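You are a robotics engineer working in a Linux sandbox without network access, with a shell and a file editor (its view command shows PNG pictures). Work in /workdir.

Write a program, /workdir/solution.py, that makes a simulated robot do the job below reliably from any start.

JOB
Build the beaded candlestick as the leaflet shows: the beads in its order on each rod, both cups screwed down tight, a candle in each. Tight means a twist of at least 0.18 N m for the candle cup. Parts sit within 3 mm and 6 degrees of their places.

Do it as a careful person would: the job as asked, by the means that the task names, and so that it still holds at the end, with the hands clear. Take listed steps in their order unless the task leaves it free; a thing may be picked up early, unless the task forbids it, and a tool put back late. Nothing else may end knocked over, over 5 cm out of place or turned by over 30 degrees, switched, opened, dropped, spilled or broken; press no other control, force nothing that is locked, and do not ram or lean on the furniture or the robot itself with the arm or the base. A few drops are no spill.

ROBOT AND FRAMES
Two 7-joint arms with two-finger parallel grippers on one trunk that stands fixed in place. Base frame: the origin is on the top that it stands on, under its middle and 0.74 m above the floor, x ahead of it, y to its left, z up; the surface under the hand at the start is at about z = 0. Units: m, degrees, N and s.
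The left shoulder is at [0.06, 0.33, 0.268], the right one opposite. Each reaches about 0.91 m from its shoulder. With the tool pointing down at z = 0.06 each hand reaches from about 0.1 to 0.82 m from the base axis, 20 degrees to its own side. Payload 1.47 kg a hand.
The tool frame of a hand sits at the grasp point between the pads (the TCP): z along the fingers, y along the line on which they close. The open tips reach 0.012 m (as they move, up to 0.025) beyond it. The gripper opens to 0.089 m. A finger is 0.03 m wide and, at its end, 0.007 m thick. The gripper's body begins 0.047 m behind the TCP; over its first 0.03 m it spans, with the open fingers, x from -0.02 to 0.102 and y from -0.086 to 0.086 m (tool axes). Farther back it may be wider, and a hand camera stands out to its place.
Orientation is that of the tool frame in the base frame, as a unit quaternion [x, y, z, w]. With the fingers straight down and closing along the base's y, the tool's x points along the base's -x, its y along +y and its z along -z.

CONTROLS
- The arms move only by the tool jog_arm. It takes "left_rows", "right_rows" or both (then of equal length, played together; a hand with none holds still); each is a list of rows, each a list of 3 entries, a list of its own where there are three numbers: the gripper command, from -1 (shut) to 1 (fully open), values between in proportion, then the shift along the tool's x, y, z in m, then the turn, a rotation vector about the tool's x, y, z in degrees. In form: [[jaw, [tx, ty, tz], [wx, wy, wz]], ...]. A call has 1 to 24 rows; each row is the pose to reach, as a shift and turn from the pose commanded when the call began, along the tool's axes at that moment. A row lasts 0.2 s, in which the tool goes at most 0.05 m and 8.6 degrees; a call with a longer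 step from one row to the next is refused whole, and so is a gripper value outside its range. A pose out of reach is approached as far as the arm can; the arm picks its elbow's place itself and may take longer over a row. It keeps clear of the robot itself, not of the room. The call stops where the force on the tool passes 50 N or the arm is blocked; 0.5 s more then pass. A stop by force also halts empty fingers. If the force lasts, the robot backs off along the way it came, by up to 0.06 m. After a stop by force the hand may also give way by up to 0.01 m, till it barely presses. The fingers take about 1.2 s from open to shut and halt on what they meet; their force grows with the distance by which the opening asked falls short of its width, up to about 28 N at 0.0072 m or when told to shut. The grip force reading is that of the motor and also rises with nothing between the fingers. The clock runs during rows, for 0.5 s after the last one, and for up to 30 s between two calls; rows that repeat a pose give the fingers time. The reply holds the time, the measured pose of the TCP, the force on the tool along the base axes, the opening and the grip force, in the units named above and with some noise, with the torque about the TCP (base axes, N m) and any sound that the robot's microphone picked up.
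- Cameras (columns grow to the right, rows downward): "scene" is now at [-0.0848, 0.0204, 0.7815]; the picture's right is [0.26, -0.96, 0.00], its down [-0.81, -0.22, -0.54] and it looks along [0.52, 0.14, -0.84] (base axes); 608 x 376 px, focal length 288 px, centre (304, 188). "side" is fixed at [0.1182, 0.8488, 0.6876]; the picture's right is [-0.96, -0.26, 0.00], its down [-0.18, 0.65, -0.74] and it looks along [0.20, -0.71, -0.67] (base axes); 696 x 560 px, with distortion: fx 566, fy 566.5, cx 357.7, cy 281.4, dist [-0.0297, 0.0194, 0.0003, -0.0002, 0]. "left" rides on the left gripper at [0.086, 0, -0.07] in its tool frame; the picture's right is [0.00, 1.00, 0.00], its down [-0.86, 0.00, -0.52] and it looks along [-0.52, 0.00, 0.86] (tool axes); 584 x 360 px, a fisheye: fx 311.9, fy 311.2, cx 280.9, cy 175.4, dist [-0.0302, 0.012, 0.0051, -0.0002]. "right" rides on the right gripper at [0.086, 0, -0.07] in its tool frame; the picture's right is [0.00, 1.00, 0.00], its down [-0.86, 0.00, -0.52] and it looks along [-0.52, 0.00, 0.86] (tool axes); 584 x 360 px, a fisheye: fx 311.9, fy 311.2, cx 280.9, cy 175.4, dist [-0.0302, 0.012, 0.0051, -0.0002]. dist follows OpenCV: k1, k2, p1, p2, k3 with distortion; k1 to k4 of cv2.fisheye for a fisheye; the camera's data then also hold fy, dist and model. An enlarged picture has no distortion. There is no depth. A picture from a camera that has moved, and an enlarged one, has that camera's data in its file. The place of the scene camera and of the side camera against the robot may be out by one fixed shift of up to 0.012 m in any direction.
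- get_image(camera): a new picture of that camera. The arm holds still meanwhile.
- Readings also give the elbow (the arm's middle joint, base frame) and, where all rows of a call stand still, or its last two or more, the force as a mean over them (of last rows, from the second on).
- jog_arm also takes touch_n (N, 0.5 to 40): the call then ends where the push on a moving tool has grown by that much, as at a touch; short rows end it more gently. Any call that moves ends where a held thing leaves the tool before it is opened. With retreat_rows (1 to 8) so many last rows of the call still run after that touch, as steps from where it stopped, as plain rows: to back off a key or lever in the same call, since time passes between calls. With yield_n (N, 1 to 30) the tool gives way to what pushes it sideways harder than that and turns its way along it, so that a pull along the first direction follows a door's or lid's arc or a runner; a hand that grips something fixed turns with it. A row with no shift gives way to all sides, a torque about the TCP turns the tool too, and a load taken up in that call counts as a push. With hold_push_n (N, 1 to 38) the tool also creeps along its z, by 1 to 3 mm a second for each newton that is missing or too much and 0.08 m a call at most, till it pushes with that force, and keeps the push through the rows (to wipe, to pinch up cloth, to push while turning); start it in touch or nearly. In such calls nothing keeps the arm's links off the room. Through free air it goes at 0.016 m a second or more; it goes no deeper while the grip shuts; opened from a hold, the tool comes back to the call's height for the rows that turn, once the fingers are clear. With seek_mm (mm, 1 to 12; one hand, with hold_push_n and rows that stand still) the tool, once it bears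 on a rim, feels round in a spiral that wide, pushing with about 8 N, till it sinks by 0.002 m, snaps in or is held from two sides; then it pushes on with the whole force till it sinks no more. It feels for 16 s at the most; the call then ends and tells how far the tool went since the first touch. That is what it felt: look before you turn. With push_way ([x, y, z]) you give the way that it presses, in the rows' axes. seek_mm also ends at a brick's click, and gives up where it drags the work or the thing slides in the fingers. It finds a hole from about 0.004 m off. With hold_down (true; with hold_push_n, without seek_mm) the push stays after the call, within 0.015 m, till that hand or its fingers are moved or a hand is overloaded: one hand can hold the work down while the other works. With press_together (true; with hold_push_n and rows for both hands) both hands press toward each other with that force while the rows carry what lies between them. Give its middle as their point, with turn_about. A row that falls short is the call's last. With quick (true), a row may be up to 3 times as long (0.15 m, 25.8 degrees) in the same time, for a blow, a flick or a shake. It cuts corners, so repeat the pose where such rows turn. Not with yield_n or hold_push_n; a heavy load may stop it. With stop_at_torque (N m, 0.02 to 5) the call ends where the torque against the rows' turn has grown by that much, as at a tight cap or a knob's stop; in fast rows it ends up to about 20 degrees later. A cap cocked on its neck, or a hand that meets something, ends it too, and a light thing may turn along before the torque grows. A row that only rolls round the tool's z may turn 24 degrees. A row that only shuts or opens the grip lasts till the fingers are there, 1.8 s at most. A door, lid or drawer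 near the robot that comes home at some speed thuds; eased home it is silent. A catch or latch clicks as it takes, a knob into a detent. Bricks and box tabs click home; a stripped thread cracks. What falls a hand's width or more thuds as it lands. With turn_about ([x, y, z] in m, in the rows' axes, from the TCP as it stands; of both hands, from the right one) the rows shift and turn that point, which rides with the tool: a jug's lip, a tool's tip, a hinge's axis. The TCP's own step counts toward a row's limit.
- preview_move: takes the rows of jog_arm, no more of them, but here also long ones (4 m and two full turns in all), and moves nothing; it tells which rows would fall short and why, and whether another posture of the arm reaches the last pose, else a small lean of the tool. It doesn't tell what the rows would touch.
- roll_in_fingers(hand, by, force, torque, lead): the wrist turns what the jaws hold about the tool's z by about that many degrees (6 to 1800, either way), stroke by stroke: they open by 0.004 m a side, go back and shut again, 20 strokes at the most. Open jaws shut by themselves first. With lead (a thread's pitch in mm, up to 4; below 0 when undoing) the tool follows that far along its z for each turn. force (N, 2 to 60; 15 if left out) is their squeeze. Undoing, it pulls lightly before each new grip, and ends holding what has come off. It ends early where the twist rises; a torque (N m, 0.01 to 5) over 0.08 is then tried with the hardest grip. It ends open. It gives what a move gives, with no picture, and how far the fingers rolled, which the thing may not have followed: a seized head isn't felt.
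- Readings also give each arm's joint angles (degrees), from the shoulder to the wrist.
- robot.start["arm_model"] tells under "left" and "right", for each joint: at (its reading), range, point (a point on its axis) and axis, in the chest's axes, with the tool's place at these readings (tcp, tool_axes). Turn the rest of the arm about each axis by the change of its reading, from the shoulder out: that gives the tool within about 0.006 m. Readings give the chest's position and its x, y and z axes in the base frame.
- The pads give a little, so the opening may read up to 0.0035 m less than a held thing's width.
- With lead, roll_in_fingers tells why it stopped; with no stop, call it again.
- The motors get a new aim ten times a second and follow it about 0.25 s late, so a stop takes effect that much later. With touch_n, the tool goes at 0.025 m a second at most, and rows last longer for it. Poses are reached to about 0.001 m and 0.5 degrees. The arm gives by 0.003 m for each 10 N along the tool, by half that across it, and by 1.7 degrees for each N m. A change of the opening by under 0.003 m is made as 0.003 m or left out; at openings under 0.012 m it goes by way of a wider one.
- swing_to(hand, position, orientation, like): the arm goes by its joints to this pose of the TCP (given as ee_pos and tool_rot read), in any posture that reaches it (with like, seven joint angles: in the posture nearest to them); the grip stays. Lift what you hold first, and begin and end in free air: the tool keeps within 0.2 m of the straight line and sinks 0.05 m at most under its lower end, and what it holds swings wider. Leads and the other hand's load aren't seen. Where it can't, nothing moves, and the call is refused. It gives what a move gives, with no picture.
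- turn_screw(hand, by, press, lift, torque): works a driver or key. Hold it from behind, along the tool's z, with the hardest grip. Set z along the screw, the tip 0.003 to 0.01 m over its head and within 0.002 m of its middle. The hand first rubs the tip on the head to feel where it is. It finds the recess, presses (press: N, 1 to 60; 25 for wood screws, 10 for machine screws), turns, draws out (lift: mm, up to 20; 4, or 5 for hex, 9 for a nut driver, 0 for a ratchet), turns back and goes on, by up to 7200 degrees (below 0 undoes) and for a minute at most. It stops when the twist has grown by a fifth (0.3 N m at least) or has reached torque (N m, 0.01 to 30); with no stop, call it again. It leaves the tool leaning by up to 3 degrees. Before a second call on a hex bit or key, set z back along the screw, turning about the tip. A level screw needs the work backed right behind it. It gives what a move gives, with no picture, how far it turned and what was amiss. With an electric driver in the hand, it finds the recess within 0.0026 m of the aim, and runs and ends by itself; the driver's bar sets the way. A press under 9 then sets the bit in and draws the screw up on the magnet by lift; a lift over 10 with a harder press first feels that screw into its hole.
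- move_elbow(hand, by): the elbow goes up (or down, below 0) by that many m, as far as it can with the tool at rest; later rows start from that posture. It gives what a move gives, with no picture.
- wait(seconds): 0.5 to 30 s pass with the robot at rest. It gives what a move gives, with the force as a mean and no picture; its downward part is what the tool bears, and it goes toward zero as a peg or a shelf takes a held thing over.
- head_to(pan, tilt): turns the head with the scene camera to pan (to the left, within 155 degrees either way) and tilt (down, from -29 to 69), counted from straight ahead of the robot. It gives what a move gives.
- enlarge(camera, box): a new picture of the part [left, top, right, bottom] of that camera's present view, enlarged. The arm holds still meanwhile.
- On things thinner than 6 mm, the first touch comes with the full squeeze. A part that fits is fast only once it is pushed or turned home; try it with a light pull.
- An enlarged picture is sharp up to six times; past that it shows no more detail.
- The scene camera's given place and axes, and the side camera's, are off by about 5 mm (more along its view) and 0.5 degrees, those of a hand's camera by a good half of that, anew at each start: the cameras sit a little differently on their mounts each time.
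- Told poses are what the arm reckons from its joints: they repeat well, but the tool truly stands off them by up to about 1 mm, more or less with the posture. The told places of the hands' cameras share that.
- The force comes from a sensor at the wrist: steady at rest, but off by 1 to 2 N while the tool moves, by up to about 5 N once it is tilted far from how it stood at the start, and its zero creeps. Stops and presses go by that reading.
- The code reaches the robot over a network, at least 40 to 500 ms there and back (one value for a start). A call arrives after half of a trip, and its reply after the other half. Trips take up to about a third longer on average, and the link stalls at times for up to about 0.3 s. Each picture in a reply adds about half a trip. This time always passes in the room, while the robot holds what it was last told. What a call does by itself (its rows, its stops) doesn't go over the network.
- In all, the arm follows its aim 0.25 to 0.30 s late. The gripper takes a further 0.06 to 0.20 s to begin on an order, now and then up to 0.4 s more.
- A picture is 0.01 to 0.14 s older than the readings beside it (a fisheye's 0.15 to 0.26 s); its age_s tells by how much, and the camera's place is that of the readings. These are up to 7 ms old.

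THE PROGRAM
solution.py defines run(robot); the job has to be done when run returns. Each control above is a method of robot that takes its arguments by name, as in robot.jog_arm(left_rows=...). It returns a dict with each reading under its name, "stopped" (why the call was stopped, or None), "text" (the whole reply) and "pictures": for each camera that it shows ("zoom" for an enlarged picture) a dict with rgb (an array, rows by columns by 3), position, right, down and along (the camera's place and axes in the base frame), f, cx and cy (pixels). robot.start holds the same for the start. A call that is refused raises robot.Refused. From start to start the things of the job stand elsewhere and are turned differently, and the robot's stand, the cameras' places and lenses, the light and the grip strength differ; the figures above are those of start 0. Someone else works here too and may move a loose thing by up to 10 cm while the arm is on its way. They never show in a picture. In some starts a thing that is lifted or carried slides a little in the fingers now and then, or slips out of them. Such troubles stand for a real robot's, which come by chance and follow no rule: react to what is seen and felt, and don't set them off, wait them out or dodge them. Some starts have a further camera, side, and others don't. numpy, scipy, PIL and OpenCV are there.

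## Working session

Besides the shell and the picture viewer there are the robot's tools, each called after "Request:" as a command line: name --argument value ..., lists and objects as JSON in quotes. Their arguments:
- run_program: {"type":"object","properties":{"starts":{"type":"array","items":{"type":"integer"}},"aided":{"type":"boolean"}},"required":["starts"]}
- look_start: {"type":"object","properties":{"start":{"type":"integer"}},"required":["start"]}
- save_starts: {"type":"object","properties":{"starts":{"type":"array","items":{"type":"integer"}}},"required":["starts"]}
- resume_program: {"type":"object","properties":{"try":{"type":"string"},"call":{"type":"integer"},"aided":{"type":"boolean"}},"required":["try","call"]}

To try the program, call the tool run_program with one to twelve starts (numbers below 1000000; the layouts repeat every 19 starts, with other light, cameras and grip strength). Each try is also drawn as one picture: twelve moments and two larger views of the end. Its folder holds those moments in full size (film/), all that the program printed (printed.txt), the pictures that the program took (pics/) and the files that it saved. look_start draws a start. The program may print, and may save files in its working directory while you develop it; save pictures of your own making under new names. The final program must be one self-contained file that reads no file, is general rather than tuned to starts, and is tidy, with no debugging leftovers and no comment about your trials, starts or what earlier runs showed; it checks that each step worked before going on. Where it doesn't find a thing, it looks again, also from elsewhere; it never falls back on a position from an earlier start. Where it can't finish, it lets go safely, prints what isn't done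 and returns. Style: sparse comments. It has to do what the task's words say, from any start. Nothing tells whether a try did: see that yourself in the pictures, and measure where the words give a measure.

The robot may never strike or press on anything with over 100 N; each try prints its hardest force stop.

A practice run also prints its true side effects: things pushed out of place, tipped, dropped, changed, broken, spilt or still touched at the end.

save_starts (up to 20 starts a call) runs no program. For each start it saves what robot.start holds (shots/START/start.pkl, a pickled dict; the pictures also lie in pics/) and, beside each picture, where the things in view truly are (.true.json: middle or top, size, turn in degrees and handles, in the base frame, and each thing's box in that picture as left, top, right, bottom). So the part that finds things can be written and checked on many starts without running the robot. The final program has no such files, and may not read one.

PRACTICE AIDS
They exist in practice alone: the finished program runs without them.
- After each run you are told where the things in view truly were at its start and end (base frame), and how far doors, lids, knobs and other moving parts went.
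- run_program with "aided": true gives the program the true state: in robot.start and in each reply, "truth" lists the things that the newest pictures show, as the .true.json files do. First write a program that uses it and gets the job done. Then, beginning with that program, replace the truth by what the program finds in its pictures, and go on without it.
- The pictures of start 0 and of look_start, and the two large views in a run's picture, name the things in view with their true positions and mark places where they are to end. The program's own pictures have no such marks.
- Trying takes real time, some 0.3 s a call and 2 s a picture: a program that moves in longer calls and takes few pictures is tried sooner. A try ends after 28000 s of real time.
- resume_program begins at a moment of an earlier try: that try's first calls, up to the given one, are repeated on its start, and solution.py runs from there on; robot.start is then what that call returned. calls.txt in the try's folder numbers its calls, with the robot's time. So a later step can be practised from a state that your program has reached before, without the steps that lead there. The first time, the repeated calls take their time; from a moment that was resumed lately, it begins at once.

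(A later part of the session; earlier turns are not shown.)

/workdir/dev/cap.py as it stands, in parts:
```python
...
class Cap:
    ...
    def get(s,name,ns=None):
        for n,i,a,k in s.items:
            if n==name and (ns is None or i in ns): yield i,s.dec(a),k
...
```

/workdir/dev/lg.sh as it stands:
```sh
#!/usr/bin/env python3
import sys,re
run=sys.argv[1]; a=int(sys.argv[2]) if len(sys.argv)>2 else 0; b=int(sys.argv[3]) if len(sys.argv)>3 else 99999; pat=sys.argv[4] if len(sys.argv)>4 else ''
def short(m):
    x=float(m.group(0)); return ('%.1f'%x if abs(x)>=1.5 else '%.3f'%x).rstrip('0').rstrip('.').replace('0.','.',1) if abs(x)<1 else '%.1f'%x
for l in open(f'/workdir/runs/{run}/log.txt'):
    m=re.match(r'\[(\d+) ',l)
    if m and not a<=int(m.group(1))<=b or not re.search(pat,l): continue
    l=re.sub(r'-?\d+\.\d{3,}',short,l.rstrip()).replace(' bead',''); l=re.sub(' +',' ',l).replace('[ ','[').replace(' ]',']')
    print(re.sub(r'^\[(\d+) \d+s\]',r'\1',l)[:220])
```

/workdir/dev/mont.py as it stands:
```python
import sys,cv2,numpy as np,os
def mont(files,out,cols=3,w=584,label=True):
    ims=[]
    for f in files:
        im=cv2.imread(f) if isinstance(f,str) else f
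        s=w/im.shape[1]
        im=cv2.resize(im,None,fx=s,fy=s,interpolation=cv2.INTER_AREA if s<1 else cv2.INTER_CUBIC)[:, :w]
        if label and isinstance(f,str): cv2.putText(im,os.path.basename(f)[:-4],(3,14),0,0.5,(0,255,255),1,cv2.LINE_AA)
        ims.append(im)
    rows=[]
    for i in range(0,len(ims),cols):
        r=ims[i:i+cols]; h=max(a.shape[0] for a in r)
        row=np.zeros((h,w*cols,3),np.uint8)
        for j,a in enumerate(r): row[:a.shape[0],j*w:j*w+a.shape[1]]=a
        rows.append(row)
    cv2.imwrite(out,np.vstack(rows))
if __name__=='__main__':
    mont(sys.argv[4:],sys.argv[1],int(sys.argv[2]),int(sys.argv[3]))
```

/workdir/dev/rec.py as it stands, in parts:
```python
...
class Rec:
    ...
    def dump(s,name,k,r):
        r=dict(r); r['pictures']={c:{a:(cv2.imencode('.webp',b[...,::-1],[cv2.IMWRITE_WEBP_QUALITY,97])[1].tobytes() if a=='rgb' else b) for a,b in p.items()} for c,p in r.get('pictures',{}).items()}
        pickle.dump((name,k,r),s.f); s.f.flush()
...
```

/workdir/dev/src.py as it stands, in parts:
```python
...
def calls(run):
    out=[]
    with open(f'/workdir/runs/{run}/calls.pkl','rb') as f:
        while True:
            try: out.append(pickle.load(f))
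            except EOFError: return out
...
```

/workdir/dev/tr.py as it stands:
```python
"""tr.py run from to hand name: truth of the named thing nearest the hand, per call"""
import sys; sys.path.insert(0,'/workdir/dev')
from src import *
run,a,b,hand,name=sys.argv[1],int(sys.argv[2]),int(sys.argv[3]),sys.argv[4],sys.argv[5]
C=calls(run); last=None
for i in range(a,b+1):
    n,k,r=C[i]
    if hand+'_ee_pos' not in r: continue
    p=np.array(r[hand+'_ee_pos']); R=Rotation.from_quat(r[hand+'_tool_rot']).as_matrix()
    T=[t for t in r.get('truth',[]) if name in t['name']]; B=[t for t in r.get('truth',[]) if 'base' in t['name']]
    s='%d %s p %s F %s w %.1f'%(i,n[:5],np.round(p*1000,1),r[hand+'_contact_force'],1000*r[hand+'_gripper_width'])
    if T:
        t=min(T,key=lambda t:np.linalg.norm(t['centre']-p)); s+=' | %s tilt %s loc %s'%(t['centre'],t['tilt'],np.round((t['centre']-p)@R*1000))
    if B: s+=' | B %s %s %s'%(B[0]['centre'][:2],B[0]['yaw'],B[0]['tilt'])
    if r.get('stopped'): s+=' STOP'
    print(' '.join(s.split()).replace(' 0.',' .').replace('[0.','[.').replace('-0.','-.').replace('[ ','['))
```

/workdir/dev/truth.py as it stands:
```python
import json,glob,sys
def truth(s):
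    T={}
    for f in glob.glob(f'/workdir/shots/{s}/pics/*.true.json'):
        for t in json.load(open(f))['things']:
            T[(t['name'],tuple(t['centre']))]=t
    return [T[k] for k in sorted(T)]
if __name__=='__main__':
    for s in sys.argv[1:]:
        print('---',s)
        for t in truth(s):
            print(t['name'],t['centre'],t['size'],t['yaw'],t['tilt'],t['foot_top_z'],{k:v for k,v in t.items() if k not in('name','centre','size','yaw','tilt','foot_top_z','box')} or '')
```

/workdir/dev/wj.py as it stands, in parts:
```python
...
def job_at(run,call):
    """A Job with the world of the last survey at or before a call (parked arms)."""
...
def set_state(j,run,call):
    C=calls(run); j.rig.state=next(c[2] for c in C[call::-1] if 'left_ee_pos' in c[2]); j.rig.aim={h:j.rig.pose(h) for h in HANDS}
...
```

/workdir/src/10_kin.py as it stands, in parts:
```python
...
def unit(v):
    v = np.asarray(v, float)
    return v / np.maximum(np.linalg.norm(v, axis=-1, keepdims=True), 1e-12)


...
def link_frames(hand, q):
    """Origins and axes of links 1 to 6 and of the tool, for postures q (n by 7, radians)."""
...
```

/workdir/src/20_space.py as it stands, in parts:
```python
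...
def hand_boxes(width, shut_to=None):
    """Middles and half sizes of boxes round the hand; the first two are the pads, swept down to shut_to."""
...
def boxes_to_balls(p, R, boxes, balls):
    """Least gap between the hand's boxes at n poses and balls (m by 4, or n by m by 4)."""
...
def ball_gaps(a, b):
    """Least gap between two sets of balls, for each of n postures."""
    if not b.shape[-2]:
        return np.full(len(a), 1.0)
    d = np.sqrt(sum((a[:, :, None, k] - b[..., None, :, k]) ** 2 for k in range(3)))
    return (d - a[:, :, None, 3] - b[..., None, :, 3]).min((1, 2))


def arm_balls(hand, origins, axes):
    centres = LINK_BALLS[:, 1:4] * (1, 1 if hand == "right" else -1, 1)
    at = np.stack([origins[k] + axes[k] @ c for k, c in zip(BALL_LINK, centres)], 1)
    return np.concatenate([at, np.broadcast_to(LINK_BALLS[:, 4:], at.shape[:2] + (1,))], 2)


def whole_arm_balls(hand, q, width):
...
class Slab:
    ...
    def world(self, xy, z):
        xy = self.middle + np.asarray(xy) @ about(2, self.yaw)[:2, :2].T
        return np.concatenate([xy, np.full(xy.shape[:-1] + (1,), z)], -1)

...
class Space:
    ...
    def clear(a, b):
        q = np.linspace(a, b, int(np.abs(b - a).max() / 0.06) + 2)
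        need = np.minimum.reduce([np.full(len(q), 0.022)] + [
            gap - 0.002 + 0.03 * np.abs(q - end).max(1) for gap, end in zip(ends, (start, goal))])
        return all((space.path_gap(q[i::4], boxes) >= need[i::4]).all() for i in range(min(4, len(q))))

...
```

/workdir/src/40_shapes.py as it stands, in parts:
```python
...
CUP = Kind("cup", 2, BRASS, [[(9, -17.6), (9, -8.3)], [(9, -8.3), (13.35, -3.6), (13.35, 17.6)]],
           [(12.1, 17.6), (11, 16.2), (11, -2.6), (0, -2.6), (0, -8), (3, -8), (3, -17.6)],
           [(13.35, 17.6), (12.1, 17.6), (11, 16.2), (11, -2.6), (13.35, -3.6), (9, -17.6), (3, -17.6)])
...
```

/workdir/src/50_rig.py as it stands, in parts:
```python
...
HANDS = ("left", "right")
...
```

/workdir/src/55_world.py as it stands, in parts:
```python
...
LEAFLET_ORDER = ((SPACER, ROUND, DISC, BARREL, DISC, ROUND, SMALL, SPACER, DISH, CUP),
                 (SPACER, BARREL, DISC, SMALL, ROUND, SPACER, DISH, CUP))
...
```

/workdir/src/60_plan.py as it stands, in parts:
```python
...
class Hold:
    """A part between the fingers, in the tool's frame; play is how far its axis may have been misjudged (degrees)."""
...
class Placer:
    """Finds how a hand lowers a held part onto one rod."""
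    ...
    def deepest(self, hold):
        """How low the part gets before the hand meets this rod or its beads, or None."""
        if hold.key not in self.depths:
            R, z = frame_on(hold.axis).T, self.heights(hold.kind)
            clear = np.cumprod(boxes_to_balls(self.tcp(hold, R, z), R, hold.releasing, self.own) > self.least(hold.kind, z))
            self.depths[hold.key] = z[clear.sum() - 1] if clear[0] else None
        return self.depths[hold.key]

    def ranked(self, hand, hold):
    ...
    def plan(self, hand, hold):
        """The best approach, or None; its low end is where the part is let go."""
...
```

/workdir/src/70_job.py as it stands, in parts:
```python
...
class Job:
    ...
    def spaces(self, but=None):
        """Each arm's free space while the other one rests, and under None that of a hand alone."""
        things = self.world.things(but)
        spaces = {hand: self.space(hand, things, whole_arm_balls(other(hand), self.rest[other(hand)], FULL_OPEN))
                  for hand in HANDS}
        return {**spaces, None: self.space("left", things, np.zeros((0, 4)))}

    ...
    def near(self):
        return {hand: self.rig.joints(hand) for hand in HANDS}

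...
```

```bash
cd /workdir/dev && export OMP_NUM_THREADS=1 OPENBLAS_NUM_THREADS=1; cat > t40.py <<'E'
from src import *
import sys
run=sys.argv[1]; C=calls(run); last=None
for i,(n,k,r) in enumerate(C):
    B=[t for t in r.get('truth',[]) if 'base' in t['name']]
    if B:
        b=np.array(B[0]['centre'][:2])
        if last is None or np.linalg.norm(b-last)>0.0015:
            hand='left' if 'left_rows' in k or k.get('hand')=='left' else 'right'
            print(i,n,b,B[0]['yaw'],B[0]['tilt'],hand,r.get(hand+'_ee_pos'),r.get(hand+'_contact_force'),r.get('stopped')); last=b
E
python3 t40.py 026_start15; cd ..; dev/lg.sh 026_start15 804 900 | cut -c1-170; python3 dev/tr.py 026_start15 736 745 right xx
```

```text
0 start [0.291 0.17 ] -9.0 0 right [0.3709, -0.1259, 0.3224] [0.0, 0.0, 0.0] None
261 jog_arm [0.29  0.168] -10.0 0 left [0.3388, 0.159, 0.1529] [-0.3, -0.3, -0.4] None
585 roll_in_fingers [0.289 0.166] -10.0 0 right [0.3383, 0.1569, 0.1725] [-0.4, 0.0, 0.0] None
706 jog_arm [0.286 0.166] -10.0 0 right [0.2456, 0.1676, 0.2134] [0.1, 1.0, -0.4] None
714 jog_arm [0.284 0.166] -9.0 1 right [0.2441, 0.1657, 0.2114] [0.1, 0.6, -8.5] None
725 jog_arm [0.28  0.166] -9.0 0 right [0.2389, 0.1704, 0.2163] [0.2, 0.9, -0.4] None
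730 jog_arm [0.278 0.166] -9.0 1 right [0.2376, 0.1695, 0.2141] [-1.1, 1.8, -5.1] None
731 jog_arm [0.281 0.166] -9.0 0 right [0.2384, 0.1699, 0.2111] [-1.0, 0.4, 0.1] stopped in row 6 (right hand): the force on the tool changed by as much as was asked; the commanded pose now lies on the row's line, as far along as the tool got
733 jog_arm [0.279 0.166] -9.0 1 right [0.2379, 0.1696, 0.2138] [0.7, 0.9, -8.3] None
735 jog_arm [0.239 0.183] -8.0 0 right [0.238, 0.1693, 0.2439] [0.5, 1.5, -0.4] None
803 jog_arm [0.237 0.182] -8.0 0 right [0.1897, 0.1895, 0.22] [0.4, 0.7, -0.3] None
897 roll_in_fingers [0.236 0.184] -8.0 0 left [0.1864, 0.1919, 0.2094] [-1.0, 0.6, -1.0] None
898 roll_in_fingers [0.237 0.187] -10.0 0 left [0.1875, 0.1955, 0.2074] [-0.4, 0.6, -1.1] None
804 TROUBLE the cup didn't go on
853 survey tips [array([.186 , .189, .172]), array([.285, .176, .136])] 3 weak []
853 grasp cup left at [.14 .078 .018] [0. 0. 1.] cost 0.21 z [-.766 0. -.643] True
860 seen cup [.14 .079 .017] [0. 0. 1.] d [.222 1.1 -.231] edges 0.85 colour 0.30
862 down [.63 .088 -.172] [-1.4 -1.1 -1.4] hold [-.009 0. .013] [.766 0. -.643]
863 grip .026 [-1.5 -1.1 -1.2]
868 held across -0.4 along -0.0 turn 0 0.67 vs 0.67
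868 aim hold [-9.1 -.104 13.5] [.769 .003 -.639] 0.67 mouth [.187 .188 .173] [.746 -1.4 .66] 0.71
870 held across -0.4 along -0.2 turn 0 0.76 vs 0.76
870 aim hold [-9.0 .037 13.6] [.769 -.005 -.639] 0.76 mouth [.186 .188 .172] [.52 -1.5 .102] 0.68
873 enter True [.388 -.696 2.6] [0.3 1.2 0.5]
877 confirm [-.915 -.283 -.389] 0.74 0.20
879 confirm [-.796 -.203 -1.0] 0.77 0.33
879 screw left [47.9 -60.6 .258 151.7 .225 88.9 -12.] press [.323 .147 .037] [-.533 .404 -.743] [14.5 27.9 24.0 98.7 31.0 71.2 -30.]
886 cup [-.976 .063 -.483] 0.72
894 pressing [-0 -0 -0] [-2.7 -6.1 15.9]
895 cup again [.069 .117 .051] 0.69
897 rolled 1080.0 1080.0 None [.186 .192 .209] [-0.8 -1.3 15.4]
898 rolled 940.0 2020.0 None [.188 .196 .207] [-1.2 0.2 15.5]
899 stopped roll_in_fingers the twist at the wrist rose to the torque asked for
899 rolled 183.0 2203.0 the twist at the wrist rose to the torque asked for [.188 .196 .207] [-1.3 0.5 15.3]
736 swing p [239.1 169.4 236.5] F [.3, 1.3, -.3] w 25.8 | B [.239, .183] -8.0 0
737 jog_a p [292.9 222.8 235.9] F [.3, 1.0, -.3] w 25.8 | B [.239, .183] -8.0 0
739 jog_a p [220. 97.7 234.8] F [.5, 1.3, -.4] w 25.8 | B [.239, .183] -8.0 0
741 swing p [89.6 68.1 389.6] F [.2, .6, .1] w 25.8 | B [.239, .183] -8.0 0
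742 swing p [229. 83.4 253.4] F [.2, 1.0, -.7] w 25.8 | B [.239, .183] -8.0 0
743 swing p [425.1 13.5 303.3] F [-.3, .7, -.7] w 25.8 | B [.239, .183] -8.0 0
744 swing p [421.6 -143.9 432.7] F [-.5, -.4, -.6] w 25.8 | B [.239, .183] -8.0 0
745 swing p [259.5 -350. 420. ] F [.0, .6, -.4] w 25.8 | B [.239, .183] -8.0 0
```

```bash
cd /workdir/dev && export OMP_NUM_THREADS=1 OPENBLAS_NUM_THREADS=1; cat > t41.py <<'E'
import glob,re,sys,numpy as np
from collections import defaultdict
D=defaultdict(list)
for f in sorted(sum([glob.glob(f'/workdir/runs/{p}*/log.txt') for p in sys.argv[1:]],[])):
    kind=None; cur=[]; ent=[]
    def flush():
        if cur: D[kind].append((f.split('/')[-2],n,list(cur),list(ent)))
        cur.clear(); ent.clear()
    for l in open(f):
        m=re.match(r'\[(\d+) \d+s\] (\w+) (.*)',l)
        if not m: continue
        if m[2]=='grasp': flush(); kind=m[3].split()[0]; n=int(m[1])
        if m[2]=='held' and not ent: cur.append([float(x) for x in re.findall(r'-?[\d.]+',m[3])[:3]])
        if m[2]=='enter': ent.append(float(re.findall(r'-?[\d.]+(?:e-?\d+)?',m[3])[2]))
    flush()
for k,v in D.items():
    a=np.array([x[2][-1] for x in v]); first=np.array([len(x[3])==1 for x in v])
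    print(k,len(v),'along pct',np.percentile(a[:,1],[5,25,50,75,95]).round(1),'first try %.2f'%first.mean())
    for x in v:
        if len(x[3])>1 or abs(x[2][-1][1])>2: print('   ',x[0],x[1],x[2][-1],np.round(x[3],1))
E
python3 t41.py 026 023
```

```text
spacer 40 along pct [-0.5  0.4  1.   1.7  2.6] first try 0.82
    023_start7 65 [0.1, 2.3, 0.0] [8.8]
    023_start7 397 [0.3, -0.5, 1.0] [3.3 8.5]
    023_start9 61 [-0.4, 2.1, 0.0] [7.3]
    023_start9 86 [-0.5, 1.4, 0.0] [1.4 7.9]
    023_start9 353 [0.0, 2.8, 1.0] [8.4]
    023_start9 429 [0.5, 2.5, 1.0] [8.]
    026_start10 92 [-0.7, 1.3, 1.0] [3.7 7.3]
    026_start15 398 [-0.2, 0.5, 0.0] [2.8 7.9]
    026_start16 59 [0.1, 11.1, 1.0] [7.8]
    026_start16 84 [0.2, 0.3, 0.0] [2.3 7.6]
    026_start17 461 [0.0, 0.2, 0.0] [2.6 7.2]
    026_start18 409 [0.5, 2.6, 1.0] [8.3]
    026_start4 56 [-0.2, 1.3, 0.0] [2.3 8.1]
    026_start4 515 [-0.7, 2.1, 0.0] [7.6]
    026_start5 62 [-0.2, 2.3, 0.0] [8.4]
    026_start5 438 [-0.7, 2.1, 1.0] [8.5]
round 34 along pct [-1.2 -0.5  0.2  0.8  2.6] first try 0.91
    023_start5 285 [0.1, 4.2, 0.0] [8.2]
    023_start5 309 [0.8, 1.0, 1.0] [0.3 8.6]
    026_start16 295 [0.6, 1.4, 4.0] [1.2 8. ]
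    026_start16 327 [1.3, -0.3, 2.0] [0.6 8.1]
    026_start5 304 [0.1, 4.8, 1.0] [7.3]
barrel 24 along pct [-0.6 -0.2  0.1  0.4  0.9] first try 0.88
    023_start6 201 [0.3, -0.1, 0.0] [1.7 7.6]
    023_start7 141 [0.5, 0.3, 0.0] [0.3 7.5]
    026_start18 214 [0.0, 0.1, 1.0] [1.3 7.9]
disc 36 along pct [-1.  -0.3 -0.   0.3  1.1] first try 0.75
    023_start6 231 [0.6, -0.3, 0.0] [0.7 7.6]
    023_start9 167 [-0.1, 0.1, 0.0] [0.9 7.9]
    026_start14 235 [0.7, 1.8, 1.0] [-5.4  6.1]
    026_start15 211 [0.0, -0.1, 0.0] [0.4 8.1]
    026_start15 239 [0.3, -0.0, 0.0] [0.6 8.3]
    026_start16 163 [0.9, -1.2, 0.0] [2.2 3.5 7.4]
    026_start16 196 [-0.1, -0.6, 1.0] [0.9 7.9]
    026_start18 187 [0.4, -0.1, 1.0] [0.9 8.2]
    026_start4 262 [0.1, 0.3, 7.0] [0.4 8. ]
small 21 along pct [-1.3 -0.3  0.1  0.9  1.5] first try 0.81
    023_start6 443 [0.6, -2.3, 1.0] [7.7]
    026_start18 242 [0.3, 1.1, 0.0] [2.2 7.8]
    026_start18 443 [0.4, -0.1, 1.0] [2.4 7.2]
    026_start4 234 [-0.5, 0.4, 1.0] [1.1 7.9]
    026_start4 461 [-0.4, 0.1, 2.0] [-0.6  7.8]
    026_start5 463 [0.5, 2.2, 0.0] [8.2]
dish 15 along pct [-0.5 -0.2  0.4  0.6  1. ] first try 1.00
cup 13 along pct [-1.  -0.5 -0.2  0.2  1.5] first try 0.92
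    026_start15 681 [-0.2, 2.2, 8.0] [ 0.2  0.1  0.1 -1.4 -0.1 -0.2 -3.2  0.1  0. ]
candle 12 along pct [-1.  -0.4 -0.1  0.6  1.6] first try 0.92
    026_start16 674 [2.5, 1.4, 5.0] [2.9 3.  3.2 8.1]
```

```bash
cd /workdir; dev/lg.sh 026_start14 178 240 | cut -c1-150 | grep -v held; echo; dev/lg.sh 026_start17 560 600 | cut -c1-150; dev/lg.sh 026_start17 765 790 | cut -c1-150; dev/lg.sh 026_start5 380 395 | cut -c1-150
```

```text
181 confirm [.402 .369 1.3] 0.67 0.73
181 grasp disc left at [.31 .399 .015] [0. 0. 1.] cost 1.89 z [0. 0. -1.] True
187 seen disc [.31 .402 .015] [0. 0. 1.] d [.333 2.5 .478] edges 0.80 colour 0.50
189 down [.356 .35 .038] [0.3 -0.2 0.1] hold [0. 0. .019] [0. 0. -1.]
190 grip .025 [0.2 -0.2 0.4]
235 survey tips [array([.24, .114, .172]), array([.189, .2, .136])] 15 weak []
235 grasp disc right at [.32 .203 .006] [0. 0. 1.] cost 1.91 z [0. 0. -1.] True

560 enter False [-.214 .018 7.9] [0. 0. 0.]
561 lower False [-.015 .018 23.1] [0. 0.1 0.1] fall .001
565 confirm [.782 .503 -.695] 0.55 0.72
565 grasp cup right at [.352 -.241 .017] [.185 -.98 -.08] cost 0.90 z [-.105 .558 -.823] True
573 seen cup [.352 -.24 .016] [.197 -.971 -.137] d [-0.14 1.4 -.628] edges 0.82 colour 0.72
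575 down [.1 .271 .195] [-0.6 0.1 0.1] hold [-.002 0. .019] [.866 -0. -0.5]
576 grip .027 [-0.4 0. 0.3]
577 TROUBLE the cup can't go on as it is held
773 survey tips [array([.388, .125, .172]), array([.328, .205, .136])] 3 weak []
773 grasp cup left at [.251 .119 .013] [.009 -.999 .04] cost 0.59 z [-.003 .304 -.953] True
780 seen cup [.252 .121 .013] [-.003 -1. 0] d [.125 2.3 -.276] edges 0.79 colour 0.80
782 down [-.02 .378 .055] [0.5 0.3 -0.4] hold [-.003 -0. .018] [.94 0. -.342]
783 grip .027 [0.5 0.2 -0.1]
784 TROUBLE the cup can't go on as it is held
786 REFUSED swing_to it found no way there; nothing moved
381 survey tips [array([.29, .064, .172]), array([.195, .096, .136])] 9 weak []
381 grasp spacer left at [.299 .178 .01] [.872 -.422 .248] cost 1.19 z [.068 -.033 -.997] True
388 seen spacer [.297 .178 .008] [.912 -.401 .082] d [-1.5 .359 -1.9] edges 0.82 colour 0.95
390 down [-.267 .573 0] [0.3 -0.6 0.2] hold [0. 0. .018] [.985 -0. -.174]
391 grip .018 [-0.3 -0.8 0.7]
392 TROUBLE the spacer can't go on as it is held
```

```bash
cd /workdir; dev/lg.sh 026_start14 190 235 | cut -c1-150; cat dev/cap.py; cd dev; export OMP_NUM_THREADS=1 OPENBLAS_NUM_THREADS=1; cat > t42.py <<'E'
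from wj import *
def case(run,call,kind,rod,at,axis,hand,stacks):
    j=job_at(run,call); st=j.world.stand
    st.stacks=tuple(list(LEAFLET_ORDER[r][:n]) for r,n in enumerate(stacks))
    j.world.parts=[]
    set_state(j,run,call)
    for dx in(0,.001,-.001):
      for dz in (0,.001,-.001):
        h=Hold(kind,np.array(at)+(dx,0,dz),unit(axis)); pl=Placer(st,rod,j.spaces(),j.near())
        print(run,dx,dz,pl.deepest(h),len(pl.ranked(hand,h)),bool(pl.plan(hand,h)))
case('026_start17',577,CUP,1,(-.002,0,.019),(.866,0,-.5),'right',(8,7))
E
python3 t42.py
```

```text
190 grip .025 [0.2 -0.2 0.4]
191 TROUBLE the disc can't go on as it is held
235 survey tips [array([.24, .114, .172]), array([.189, .2, .136])] 15 weak []
235 grasp disc right at [.32 .203 .006] [0. 0. 1.] cost 1.91 z [0. 0. -1.] True
from sv import *
import os
class Cap:
    """Replays captured perception inputs of a run."""
    def __init__(s,run):
        s.run=run; s.C=calls(run); s.items=[]
        with open(f'/workdir/runs/{run}/cap.pkl','rb') as f:
            while True:
                try: s.items.append(pickle.load(f))
                except EOFError: break
    def view(s,i,offset=np.zeros(6),grey=None,hidden=None):
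        class Fake: Refused=Exception
        f=Fake(); f.start=next(c[2] for c in s.C[i::-1] if 'left_ee_pos' in c[2]); rig=Rig(f); n,k,r=s.C[i]
        f.enlarge=lambda **kk:{'pictures':{'zoom':decode(r['pictures']['zoom'])}}
        rig.offset[k['camera']]=offset; v=rig.enlarge(k['camera'],k['box']); v.index=i
        if grey is not None: v.grey=grey
        return v if hidden is None else v.without(hidden)
    def dec(s,a):
        if isinstance(a,list): return [s.dec(b) for b in a]
        if isinstance(a,tuple) and a and isinstance(a[0],str):
            if a[0]=='View': return s.view(*a[1:])
            if a[0]=='Kind': return KN[a[1]]
            if a[0]=='Rod': return ROD_ENDS[a[1]]
            d={k:s.dec(b) for k,b in a[1].items()}
            if a[0]=='Part':
                p=Part(d['kind'],d['at'],d['axis']); p.__dict__.update(d); return p
            o=globals()[a[0]].__new__(globals()[a[0]]); o.__dict__.update(d); return o
        return a
    def get(s,name,ns=None):
        for n,i,a,k in s.items:
            if n==name and (ns is None or i in ns): yield i,s.dec(a),k
def shade(v):
    v=copy.copy(v); v.rgb=np.where(v.open[...,None]>0,v.rgb,v.rgb//2+np.uint8([0,0,90])); return v
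026_start17 0 0 None 4 False
026_start17 0 0.001 0.132 4 True
026_start17 0 -0.001 None 4 False
026_start17 0.001 0 None 4 False
026_start17 0.001 0.001 None 4 False
026_start17 0.001 -0.001 None 4 False
026_start17 -0.001 0 0.132 4 True
026_start17 -0.001 0.001 0.132 4 True
026_start17 -0.001 -0.001 0.132 4 True
```

```bash
cd /workdir; dev/lg.sh 026_start14 235 330 | cut -c1-150; python3 dev/tr.py 026_start14 254 270 right disc | cut -c1-170
```

```text
235 survey tips [array([.24, .114, .172]), array([.189, .2, .136])] 15 weak []
235 grasp disc right at [.32 .203 .006] [0. 0. 1.] cost 1.91 z [0. 0. -1.] True
243 seen disc [0.32 .2 .007] [0. 0. 1.] d [.363 -2.6 .813] edges 0.77 colour 0.88
245 down [-.471 -.436 -.362] [-0.2 0. 0.2] hold [-.004 0. .019] [0. 0. -1.]
246 grip .025 [-0.2 0.1 0.3]
251 held across 0.8 along -0.6 turn 0 0.63 vs 0.63
251 aim hold [-4.0 .026 19.3] [-.004 -.003 -1.] 0.63 mouth [.189 .198 .137] [.108 -1.4 .553] 0.74
253 held across 0.7 along 1.8 turn 1 0.56 vs 0.56
253 aim hold [-4.1 .075 19.1] [.006 -.01 -1] 0.56 mouth [.19 .198 .137] [.505 -1.5 1.3] 0.79
256 enter True [.411 1.7 -5.4] [0.1 0.2 -0.1]
259 enter False [-.884 -2.7 6.1] [-0.9 -1.3 4.5]
260 lower True [-.644 -3.0 6.9] [0.1 -0.2 -0.1] fall .073
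261 lower True [-1.4 -2.5 7.8] [0.2 0. 0.1] fall .073
262 lower True [-1.4 -2.7 7.9] [0.1 -0.6 1.] fall .072
263 TEXT heard: thud
266 confirm [3.0 -.155 -.232] 0.19 0.00
268 confirm [3.1 -1.3 -.216] 0.18 0.18
270 confirm [4.4 -1.5 -.098] 0.15 0.13
315 survey tips [array([.241, .114, .172]), array([.189, 0.2 , .136])] 15 weak [('dish', [.202, .566, .015], 0.34)]
315 TROUBLE the disc didn't stay on
315 grasp disc right at [.258 .242 .006] [0. 0. 1.] cost 1.91 z [0. 0. -1.] True
322 seen disc [.259 .239 .007] [0. 0. 1.] d [.678 -2.2 .978] edges 0.77 colour 0.68
324 down [-.143 .041 .138] [0.1 -0.1 0.1] hold [-.004 0. .019] [0. 0. -1.]
325 grip .026 [0.1 -0.1 0.4]
330 held across 0.8 along -0.2 turn 0 0.57 vs 0.57
330 aim hold [-3.5 .049 19.8] [.002 .002 -1.] 0.57 mouth [.19 .198 .136] [.376 -1.6 .133] 0.71
254 jog_a p [192.3 194.3 182.8] F [.0, -.1, .0] w 24.7 | [.189, .196, .163] tilt 1 loc [-4. -. 20.] | B [.216, .155] 121.0 0
255 jog_a p [192.7 194.6 171.1] F [-.1, -.1, .1] w 24.7 | [.189, .196, .152] tilt 1 loc [-4. . 19.] | B [.216, .155] 121.0 0
256 jog_a p [193.1 195.2 167.9] F [.0, .1, .0] w 24.7 | [.189, .197, .148] tilt 1 loc [-5. -. 20.] | B [.216, .155] 121.0 0
257 jog_a p [193.1 195.1 167.9] F [-.1, .1, .0] w 24.7 | [.189, .197, .148] tilt 1 loc [-5. -. 20.] | B [.216, .155] 121.0 0
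258 jog_a p [199.2 197.8 171.6] F [-.1, -.3, .1] w 24.7 | [.196, .199, .152] tilt 1 loc [-3. . 20.] | B [.216, .155] 121.0 0
259 jog_a p [199.6 197.9 161.8] F [-1.0, -1.4, 4.6] w 24.7 | [.196, .199, .142] tilt 1 loc [-4. . 20.] | B [.216, .155] 121.0 0
260 jog_a p [199.3 198.2 161. ] F [.0, -.3, .0] w 24.7 | [.196, .2, .142] tilt 10 loc [-4. -. 19.] | B [.216, .155] 121.0 0 STOP
261 jog_a p [200.1 197.7 160.1] F [.1, -.1, .2] w 24.7 | [.196, .199, .141] tilt 13 loc [-4. . 19.] | B [.216, .155] 121.0 0 STOP
262 jog_a p [200.1 197.9 160. ] F [.0, -.7, 1.1] w 24.7 | [.196, .199, .141] tilt 13 loc [-4. . 19.] | B [.216, .155] 121.0 0 STOP
263 jog_a p [199.2 197.9 159.8] F [-.1, -.1, .1] w 33.4 | [.241, .112, .059] tilt 0 loc [66. 70. 100.] | B [.216, .155] 121.0 0
264 jog_a p [199.2 197.3 216.6] F [.2, .1, .0] w 33.4 | [.241, .112, .059] tilt 0 loc [65. 70. 157.] | B [.216, .155] 121.0 0
265 jog_a p [199.3 197.3 216.7] F [.1, .1, .0] w 33.4 | [.241, .112, .059] tilt 0 loc [65. 70. 157.] | B [.216, .155] 121.0 0
267 jog_a p [218.9 269.1 216.3] F [-.2, -.4, .1] w 33.4 | [.259, .239, .006] tilt 180 loc [46. 18. 210.] | B [.216, .155] 121.0 0
269 jog_a p [270.9 177.6 216.6] F [-.1, .2, .1] w 33.4 | [.241, .112, .059] tilt 0 loc [-9. 73. 157.] | B [.216, .155] 121.0 0
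```

```bash
cd /workdir; f() { dev/lg.sh "$@" | cut -c1-165; echo; }; f 026_start10 178 190; python3 dev/tr.py 026_start10 186 189 left disc | cut -c1-140;  f 026_start18 355 370; python3 dev/tr.py 026_start18 364 369 left spacer | cut -c1-140; f 026_start4 330 350; f 026_start17 705 716
```

```text
185 seen disc [.309 .419 .015] [0. 0. 1.] d [-.248 1.9 .263] edges 0.75 colour 0.78
187 down [-.606 -.176 -.125] [0. 0.1 -0.1] hold [0. 0. .019] [0. 0. -1.]
188 grip 0.0 [0.1 0.1 -0.2]
189 TROUBLE the fingers missed the disc

186 jog_a p [308.5 418.6 84.6] F [.2, .1, -.1] w 32.4 | [.309, .418, .015] tilt 0 loc [1. -1. 70.] | B [.23, .085] -154.0 0
187 jog_a p [308.2 419. 34.6] F [.0, .1, -.1] w 32.4 | [.256, .447, .015] tilt 0 loc [-28. 52. 20.] | B [.23, .085] -154.0 0
188 jog_a p [308.2 419. 34.6] F [.1, .1, -.2] w .0 | [.256, .447, .015] tilt 0 loc [-28. 52. 20.] | B [.23, .085] -154.0 0
189 jog_a p [308.2 419. 34.5] F [-.1, .4, .1] w 34.0 | [.256, .447, .015] tilt 0 loc [-28. 52. 20.] | B [.23, .085] -154.0 0
355 lower False [-.13 -.226 65.8] [-0.5 0. 0.4] fall .002
359 confirm [.26 -.017 .756] 0.50 0.76
359 grasp spacer right at [.283 -.11 .015] [0. 0. 1.] cost 2.17 z [0. 0. -1.] True
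365 seen spacer [.282 -.11 .015] [0. 0. 1.] d [-.901 -.235 .366] edges 0.76 colour 0.85
367 down [-.319 .042 .302] [0.1 0.7 0.9] hold [-.008 0. .02] [0. 0. -1.]
368 grip 0.0 [0. 0.6 1.]
369 TROUBLE the fingers missed the spacer

364 jog_a p [260.2 420. 420.1] F [-.1, -.6, .5] w 36.0 | [.215, .331, .015] tilt 0 loc [99. -5. 405.] | B [.229, .152] 153.0 0
366 jog_a p [260.2 419.9 420.1] F [-.1, -.6, .7] w 36.0 | [.215, .331, .015] tilt 0 loc [99. -5. 405.] | B [.229, .152] 153.0 0
367 jog_a p [260.2 420. 420.1] F [.0, -.8, .6] w 36.0 | [.215, .331, .015] tilt 0 loc [99. -5. 405.] | B [.229, .152] 153.0 0
368 jog_a p [260.2 420. 420.1] F [.0, -.8, .6] w 36.0 | [.215, .331, .015] tilt 0 loc [99. -5. 405.] | B [.229, .152] 153.0 0
369 jog_a p [260.2 420. 420.1] F [-.1, -.7, .5] w 36.0 | [.215, .331, .015] tilt 0 loc [99. -5. 405.] | B [.229, .152] 153.0 0
331 confirm [-.07 .03 .628] 0.51 0.85
331 grasp round left at [.29 .19 .014] [.006 -.984 .178] cost 2.33 z [.003 -.504 -.864] True
340 seen round [.289 .19 .013] [-.145 .989 .029] d [-.579 .003 -.559] edges 0.54 colour 0.92
340 TROUBLE the round lies otherwise than it seemed
341 grasp round left at [.29 .19 .014] [-.145 .989 .029] cost 2.08 z [-.106 -.643 -.758] True
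347 seen round [.289 .19 .013] [-.163 .987 .002] d [-.873 .045 -.282] edges 0.61 colour 0.93
349 down [-.182 .218 3.6] [0.3 -0.1 0.7] hold [.008 0. .019] [.766 0. -.643]
349 TROUBLE the fingers didn't get round the round
350 grasp round left at [.29 .19 .014] [-.163 .987 .002] cost 2.83 z [-.256 -.04 -.966] True

705 confirm [.977 .405 -1.4] 0.66 0.91
705 grasp cup left at [.417 .477 .022] [.883 .469 .015] cost 2.46 z [-.261 .15 -.954] True
713 seen cup [.416 .477 .022] [.882 .471 -0.] d [-.395 -.153 -.349] edges 0.85 colour 0.72
715 down [.236 -.704 6.4] [0.6 0.4 -0.6] hold [-.011 0. .017] [.985 -0. -.174]
715 TROUBLE the fingers didn't get round the cup
716 grasp cup left at [.417 .477 .022] [.882 .471 -0.] cost 1.43 z [.303 -.567 -.766] False
```

```bash
cd /workdir; f() { dev/lg.sh "$@" | cut -c1-200; echo; }; f 026_start16 470 560;  f 026_start16 600 612; f 026_start16 690 720; cd dev;  export OMP_NUM_THREADS=1 OPENBLAS_NUM_THREADS=1; cat > t43.py <<'E'
from wj import *
def astray(run,call):
    C=calls(run); i=max(i for i in range(call+1) if C[i][0]=='swing_to'); n,k,r=C[i]; h=k['hand']
    prev=next(c[2] for c in C[i-1::-1] if 'left_ee_pos' in c[2])
    print(run,i,h,'from',prev[h+'_joint angles'],'like',np.round(k['like']),'got',r.get(h+'_joint angles'))
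astray('026_start15',374);astray('026_start15',564);astray('026_start17',637);astray('026_start14',578)
C=calls('026_start14'); r=C[256][2]
qs={h:np.radians(r[h+'_joint angles']) for h in HANDS}; B={h:whole_arm_balls(h,qs[h],0.025) for h in HANDS}
d=np.linalg.norm(B['left'][:,None,:3]-B['right'][:,:3],axis=2)-B['left'][:,None,3]-B['right'][:,3]
i,j=np.unravel_index(d.argmin(),d.shape); print(d.min(),i,j,B['left'][i],B['right'][j],np.degrees(qs['left']))
E
python3 t43.py
```

```text
474 held across 0.2 along -0.1 turn 1 0.71 vs 0.71
474 aim hold [-6.3 -.04 17.2] [.987 .001 -.163] 0.71 mouth [.234 .145 .136] [-.177 1.2 0.4] 0.65
476 held across 0.2 along -0.0 turn 1 0.70 vs 0.70
476 aim hold [-6.3 -.041 17.2] [.986 .001 -.164] 0.70 mouth [.233 .145 .135] [-.617 .827 -1.0] 0.50
479 enter True [-.359 -.592 1.9] [-0.2 0.4 1.2]
483 confirm [.397 .071 -.287] 0.72 0.63
483 TROUBLE the hands can't both get at the candlestick
483 TROUBLE the hands can't both get at the candlestick
483 TROUBLE the hands can't both get at the candlestick
522 survey tips [array([.135, .141, .172]), array([.235, .144, .136])] 4 weak []
522 screw right [46.7 6.8 24.3 106.5 -3.0 67.3 12.] press [.089 .122 .034] [.809 .027 -.588] [-139.1 -4.0 -77.0 142.0 -29.5 89.3 -108.]
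529 cup [-1.6 -.649 .019] 0.77
538 pressing [-0. -0 .001] [-3.1 2.7 14.9]
539 cup again [.102 -.012 -.263] 0.63
541 rolled 1040.0 1040.0 None [.234 .143 .173] [-2.8 1.5 14.9]
542 rolled 900.0 1940.0 None [.233 .143 .17] [-2.8 1. 14.6]
543 stopped roll_in_fingers the twist at the wrist rose to the torque asked for
543 rolled 258.0 2198.0 the twist at the wrist rose to the torque asked for [.234 .143 .17] [-2.7 1.2 14.4]
550 twist [0. 0.14 0.21 0.27 0.2 0.24 0.34]
555 grasp dish right at [.229 -.197 .014] [0. 0. 1.] cost 1.31 z [0. 0. -1.] True

604 held across 1.8 along -0.8 turn 3 0.59 vs 0.59
604 aim hold [-6.0 .061 19.69] [.954 -.005 -.3] 0.59 mouth [.134 0.14 .172] [.715 -.185 .382] 0.43
606 held across 1.6 along -1.2 turn 3 0.61 vs 0.45
606 aim hold [-6.2 .027 19.6] [.957 .001 -.29] 0.61 mouth [.134 0.14 .172] [.639 -.148 -.512] 0.60
607 TROUBLE the cup can't be lowered as it is held
612 held across 1.6 along -1.1 turn 3 0.66 vs 0.61
612 aim hold [-6.2 -.069 19.5] [.958 .001 -.286] 0.66 mouth [.133 .139 .172] [-.837 -.893 -.059] 0.39

690 held across -0.3 along 0.4 turn 1 0.68 vs 0.68
690 aim hold [-5.8 0 29.4] [.774 .002 -.633] 0.68 mouth [.137 .146 .182] [3.2 5.9 -.51] 0.51
692 held across 2.5 along 1.4 turn 5 0.72 vs 0.67
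692 aim hold [-3.7 -.029 31.3] [.71 .003 -.705] 0.72 mouth [.137 .147 .182] [3.0 6.5 -.246] 0.53
695 enter True [-.126 .014 2.9] [0.3 0.7 1.7]
696 lean [0.3 2.1 9.2]
699 enter True [.372 -1.1 3.0] [0.5 0.6 1.]
700 lean [-1.1 1.5 9.3]
703 enter True [.04 -1.0 3.2] [0. 0.7 1.3]
704 lean [-0.7 -0.7 8.8]
706 TROUBLE the candle didn't go on
710 held across -0.4 along 0.3 turn 1 0.68 vs 0.68
710 aim hold [-5.8 .093 29.4] [.775 -.009 -.632] 0.68 mouth [.137 .146 .182] [-.05 -.247 -.242] 0.52
712 held across -0.4 along -1.1 turn 1 0.66 vs 0.66
712 aim hold [-5.9 .12 29.3] [.771 -.008 -.636] 0.66 mouth [.137 .147 .181] [-.266 -.07 -1.2] 0.67
715 enter False [.028 -.115 8.1] [-0.9 0.9 -0.4]
716 lower False [.013 -.193 19.0] [-0.4 0.4 0.5] fall -0
720 confirm [-.273 -.409 -1.4] 0.78 0.89

026_start15 374 left from [-23.4, -45.4, -0.3, 121.9, -0.4, 103.5, -143.7] like [ -13.  -66.  -14.  123.    4.   96. -142.] got [-38.0, -61.4, -8.9, 122.6, 17.1, 100.2, -160.1]
026_start15 564 left from [19.3, -64.2, 46.3, 157.8, -52.6, 110.8, 63.8] like [ 48. -63.  59. 164. -60. 112.  66.] got [71.2, -39.8, 41.1, 161.6, -64.6, 137.2, 78.9]
026_start17 637 left from [77.5, -40.6, 9.9, 160.2, -44.4, 75.8, 117.3] like [ 73. -62.  13. 141. -50.  92. 110.] got [98.8, -58.0, 4.3, 138.6, -59.4, 109.3, 120.4]
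026_start14 577 left from [-0.3, -34.4, -11.7, 136.5, -4.0, 122.1, 52.4] like [  1. -30. -14. 142.  -1. 118.  36.] got None
0.0201248485644974 2 23 [0.0933 0.2628 0.268  0.05  ] [0.1926 0.1945 0.2481 0.052 ] [-26.4 -45.5   1.2 122.    0.7 103.5 154.6]
```

```bash
cd /workdir/dev;  export OMP_NUM_THREADS=1 OPENBLAS_NUM_THREADS=1; cat > t44.py <<'E'
from wj import *
import os
rows=[]
for run in sorted(os.listdir('/workdir/runs')):
    if run[:3] not in('021','023','026') or not os.path.exists(f'/workdir/runs/{run}/calls.pkl'): continue
    for i,(n,k,r) in enumerate(calls(run)):
        if n=='swing_to' and 'left_ee_pos' in r:
            h=k['hand']; q=np.radians([k['like'],r[h+'_joint angles']]); e=link_frames(h,q)[0][2]
            rows.append((run,i,h,np.degrees(q[0]),np.degrees(q[1]),e[0],e[1]))
pickle.dump(rows,open('/tmp/sw.pkl','wb'))
d=np.array([np.linalg.norm(r[5]-r[6]) for r in rows]); print(len(rows),np.percentile(d,[50,90,99]))
for r,x in zip(rows,d):
    if x>0.025: print(r[0],r[1],r[2],r[3].round(),r[4].round(),r[5].round(2),r[6].round(2))
q2=np.array([r[3][1] for r in rows])
for lo in range(-68,-50,3): m=(q2>=lo)&(q2<lo+3); print(lo,m.sum(),(d[m]>.025).sum())
E
python3 t44.py | sed 's/  */ /g; s/\. / /g'; cat >> t43.py <<'E'
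o,a=link_frames('right',qs['right']); print(boxes_to_balls(o[6],a[6],hand_boxes(.025),B['left']), ball_gaps(arm_balls('right',o,a),B['left']))
E
python3 t43.py | tail -1
```

```text
3956 [0.0027 0.0105 0.0254]
021_start1 35 right [ -5 -62 44 133 -34 77 -100.] [ 10 -50 40 131 -45 87 -90.] [-0.18 -0.27 0.44] [-0.14 -0.33 0.49]
021_start1 802 left [ 94 -78 -58 146 15 88 -104.] [ 85 -64 -55 144 24 93 -116.] [0.13 0.61 0.36] [0.08 0.58 0.42]
021_start5 128 right [ -14 -78 5 163 -25 42 -117.] [ -60 -60 18 136 -150 -44 10.] [-0.21 -0.26 0.38] [-0.04 -0.12 0.46]
021_start5 545 right [ 29 -72 47 148 32 41 -11.] [ 35 -66 44 149 22 38 -4.] [-0.19 -0.43 0.4 ] [-0.17 -0.45 0.42]
021_start5 677 left [ 14 -78 -10 132 -15 96 -148.] [ -42 -42 -5 113 -163 -87 -16.] [-0.21 0.4 0.38] [-0.06 0.23 0.52]
021_start5 1000 left [-45 -76 -1 127 23 123 36.] [ 53 -52 -3 117 172 -95 -64.] [-0.13 0.14 0.39] [-0.06 0.49 0.49]
021_start5 1047 right [ -0 -71 44 146 -3 45 -63.] [ 10 -62 39 146 -21 48 -49.] [-0.2 -0.29 0.4 ] [-0.18 -0.34 0.44]
021_start5 1104 left [ -54 -68 -17 106 -3 118 -133.] [-107 -53 -16 104 16 123 -175.] [-0.1 0.14 0.43] [0.1 0.13 0.48]
023_start10 5 right [ 21 -59 29 132 -16 54 -156.] [ 36 -53 23 131 -31 60 -144.] [-0.16 -0.39 0.46] [-0.12 -0.43 0.48]
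023_start15 8 right [ -71 -39 41 122 31 104 -156.] [ -64 -36 38 123 28 102 -153.] [ 0.04 -0.17 0.52] [ 0.03 -0.19 0.53]
023_start16 4 right [ -6 -50 69 159 -62 124 -135.] [ 22 -22 44 156 -64 150 -118.] [-0.15 -0.26 0.47] [-0.02 -0.32 0.55]
023_start5 4 right [ -18 -64 34 135 -12 57 -170.] [ 9 -51 24 132 -38 68 -149.] [-0.16 -0.23 0.43] [-0.14 -0.34 0.49]
023_start5 585 left [ -29 -63 -5 122 -14 104 -119.] [ -60 -62 2 123 1 100 -141.] [-0.15 0.22 0.45] [-0.05 0.13 0.45]
023_start6 4 right [ -8 -60 43 132 -6 55 -170.] [ 12 -46 34 130 -29 61 -152.] [-0.17 -0.26 0.45] [-0.12 -0.34 0.5 ]
023_start7 4 right [ -6 -59 41 132 -6 54 -170.] [ 17 -45 31 130 -32 61 -150.] [-0.16 -0.27 0.45] [-0.11 -0.36 0.51]
023_start7 40 right [ 3 -63 44 143 -40 140 -5.] [ 19 -50 35 140 -35 150 13.] [-0.18 -0.31 0.44] [-0.14 -0.37 0.49]
023_start7 574 left [ 34 -60 -19 118 -13 118 146.] [ 28 -58 -18 118 -12 116 142.] [-0.12 0.47 0.46] [-0.13 0.45 0.47]
023_start7 689 left [-14 -56 -35 127 38 81 41.] [-46 -41 -24 124 55 99 27.] [-0.16 0.31 0.47] [-0.06 0.23 0.52]
023_start9 557 right [-24 -66 -9 125 26 104 -31.] [ -18 -39 -12 107 -154 -94 146.] [-0.17 -0.24 0.43] [-0.08 -0.3 0.53]
023_start9 622 right [ -5 -59 36 125 -19 74 99.] [ 33 -42 22 122 -44 91 121.] [-0.17 -0.28 0.45] [-0.08 -0.4 0.52]
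026_start10 5 right [ 21 -59 29 132 -16 54 -156.] [ 36 -53 23 131 -32 59 -144.] [-0.16 -0.39 0.46] [-0.12 -0.43 0.48]
026_start10 148 right [ -69 -66 16 147 55 88 -170.] [ -63 -65 14 147 52 83 -167.] [-0.02 -0.09 0.43] [-0.04 -0.11 0.44]
026_start10 425 right [ -41 -66 17 118 8 121 -138.] [ -35 -64 17 119 6 120 -133.] [-0.12 -0.16 0.43] [-0.13 -0.18 0.44]
026_start10 658 right [ 1 -60 22 110 6 111 -41.] [ 28 -52 18 110 -5 111 -22.] [-0.17 -0.31 0.46] [-0.12 -0.41 0.49]
026_start14 511 left [ 96 -49 -63 135 -21 110 36.] [ 92 -44 -61 136 -19 108 32.] [0.13 0.53 0.48] [0.11 0.51 0.5 ]
026_start14 520 left [ 32 -78 -39 142 -27 116 113.] [ 26 -75 -38 143 -26 113 108.] [-0.16 0.5 0.37] [-0.17 0.48 0.39]
026_start14 590 left [ 90 -47 -63 135 -19 109 36.] [ 87 -43 -61 136 -18 107 32.] [0.11 0.53 0.48] [0.1 0.51 0.5 ]
026_start15 374 left [ -13 -66 -14 123 4 96 -142.] [ -38 -61 -9 123 17 100 -160.] [-0.18 0.29 0.43] [-0.13 0.19 0.45]
026_start15 561 left [ -9 -64 32 151 -45 110 62.] [ -4 -61 30 150 -47 114 65.] [-0.18 0.26 0.44] [-0.17 0.29 0.45]
026_start15 564 left [ 48 -63 59 164 -60 112 66.] [ 71 -40 41 162 -65 137 79.] [-0.14 0.49 0.42] [-0.02 0.47 0.52]
026_start15 632 right [ -24 -61 41 122 16 115 -138.] [ -19 -57 40 122 14 114 -133.] [-0.14 -0.2 0.45] [-0.14 -0.23 0.46]
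026_start16 4 right [ -6 -50 69 159 -62 124 -135.] [ 22 -22 44 155 -64 150 -119.] [-0.15 -0.26 0.47] [-0.03 -0.32 0.55]
026_start17 4 right [ 12 -53 39 114 -8 110 -118.] [ 18 -50 38 114 -11 110 -114.] [-0.15 -0.34 0.48] [-0.14 -0.36 0.49]
026_start17 491 left [ 50 -65 -30 156 -27 86 144.] [ 45 -63 -27 157 -24 84 140.] [-0.08 0.54 0.43] [-0.09 0.52 0.44]
026_start17 637 left [ 73 -62 13 141 -50 92 110.] [ 99 -58 4 139 -59 109 120.] [-0.02 0.55 0.45] [0.09 0.55 0.47]
026_start4 741 left [ -5 -60 -0 117 -5 98 -109.] [ 14 -32 -6 94 166 -95 82.] [-0.17 0.31 0.46] [-0.05 0.36 0.54]
026_start5 4 right [ -18 -64 34 135 -12 57 -170.] [ 9 -51 24 132 -38 68 -149.] [-0.16 -0.23 0.43] [-0.14 -0.34 0.49]
026_start5 629 left [ -29 -45 53 150 4 96 -150.] [ -24 -42 50 150 2 96 -146.] [-0.08 0.2 0.5 ] [-0.08 0.22 0.51]
026_start5 712 left [ -71 -54 61 130 -18 106 -115.] [ -68 -50 60 130 -20 107 -111.] [0.03 0.1 0.46] [0.03 0.12 0.48]
026_start5 782 left [-73 -15 84 126 30 130 -80.] [-70 -10 82 126 30 128 -76.] [0.09 0.25 0.55] [0.09 0.27 0.56]
026_start5 823 left [ -67 -59 9 131 -9 116 -158.] [ -61 -59 6 131 -10 117 -154.] [-0.02 0.12 0.46] [-0.04 0.13 0.47]
026_start5 933 left [ -33 -66 46 146 -5 81 -147.] [ -29 -62 44 146 -9 82 -143.] [-0.13 0.16 0.42] [-0.13 0.18 0.44]
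-68 52 7
-65 52 7
-62 180 10
-59 184 1
-56 241 3
-53 195 0
[0.0142] [0.0633]
```

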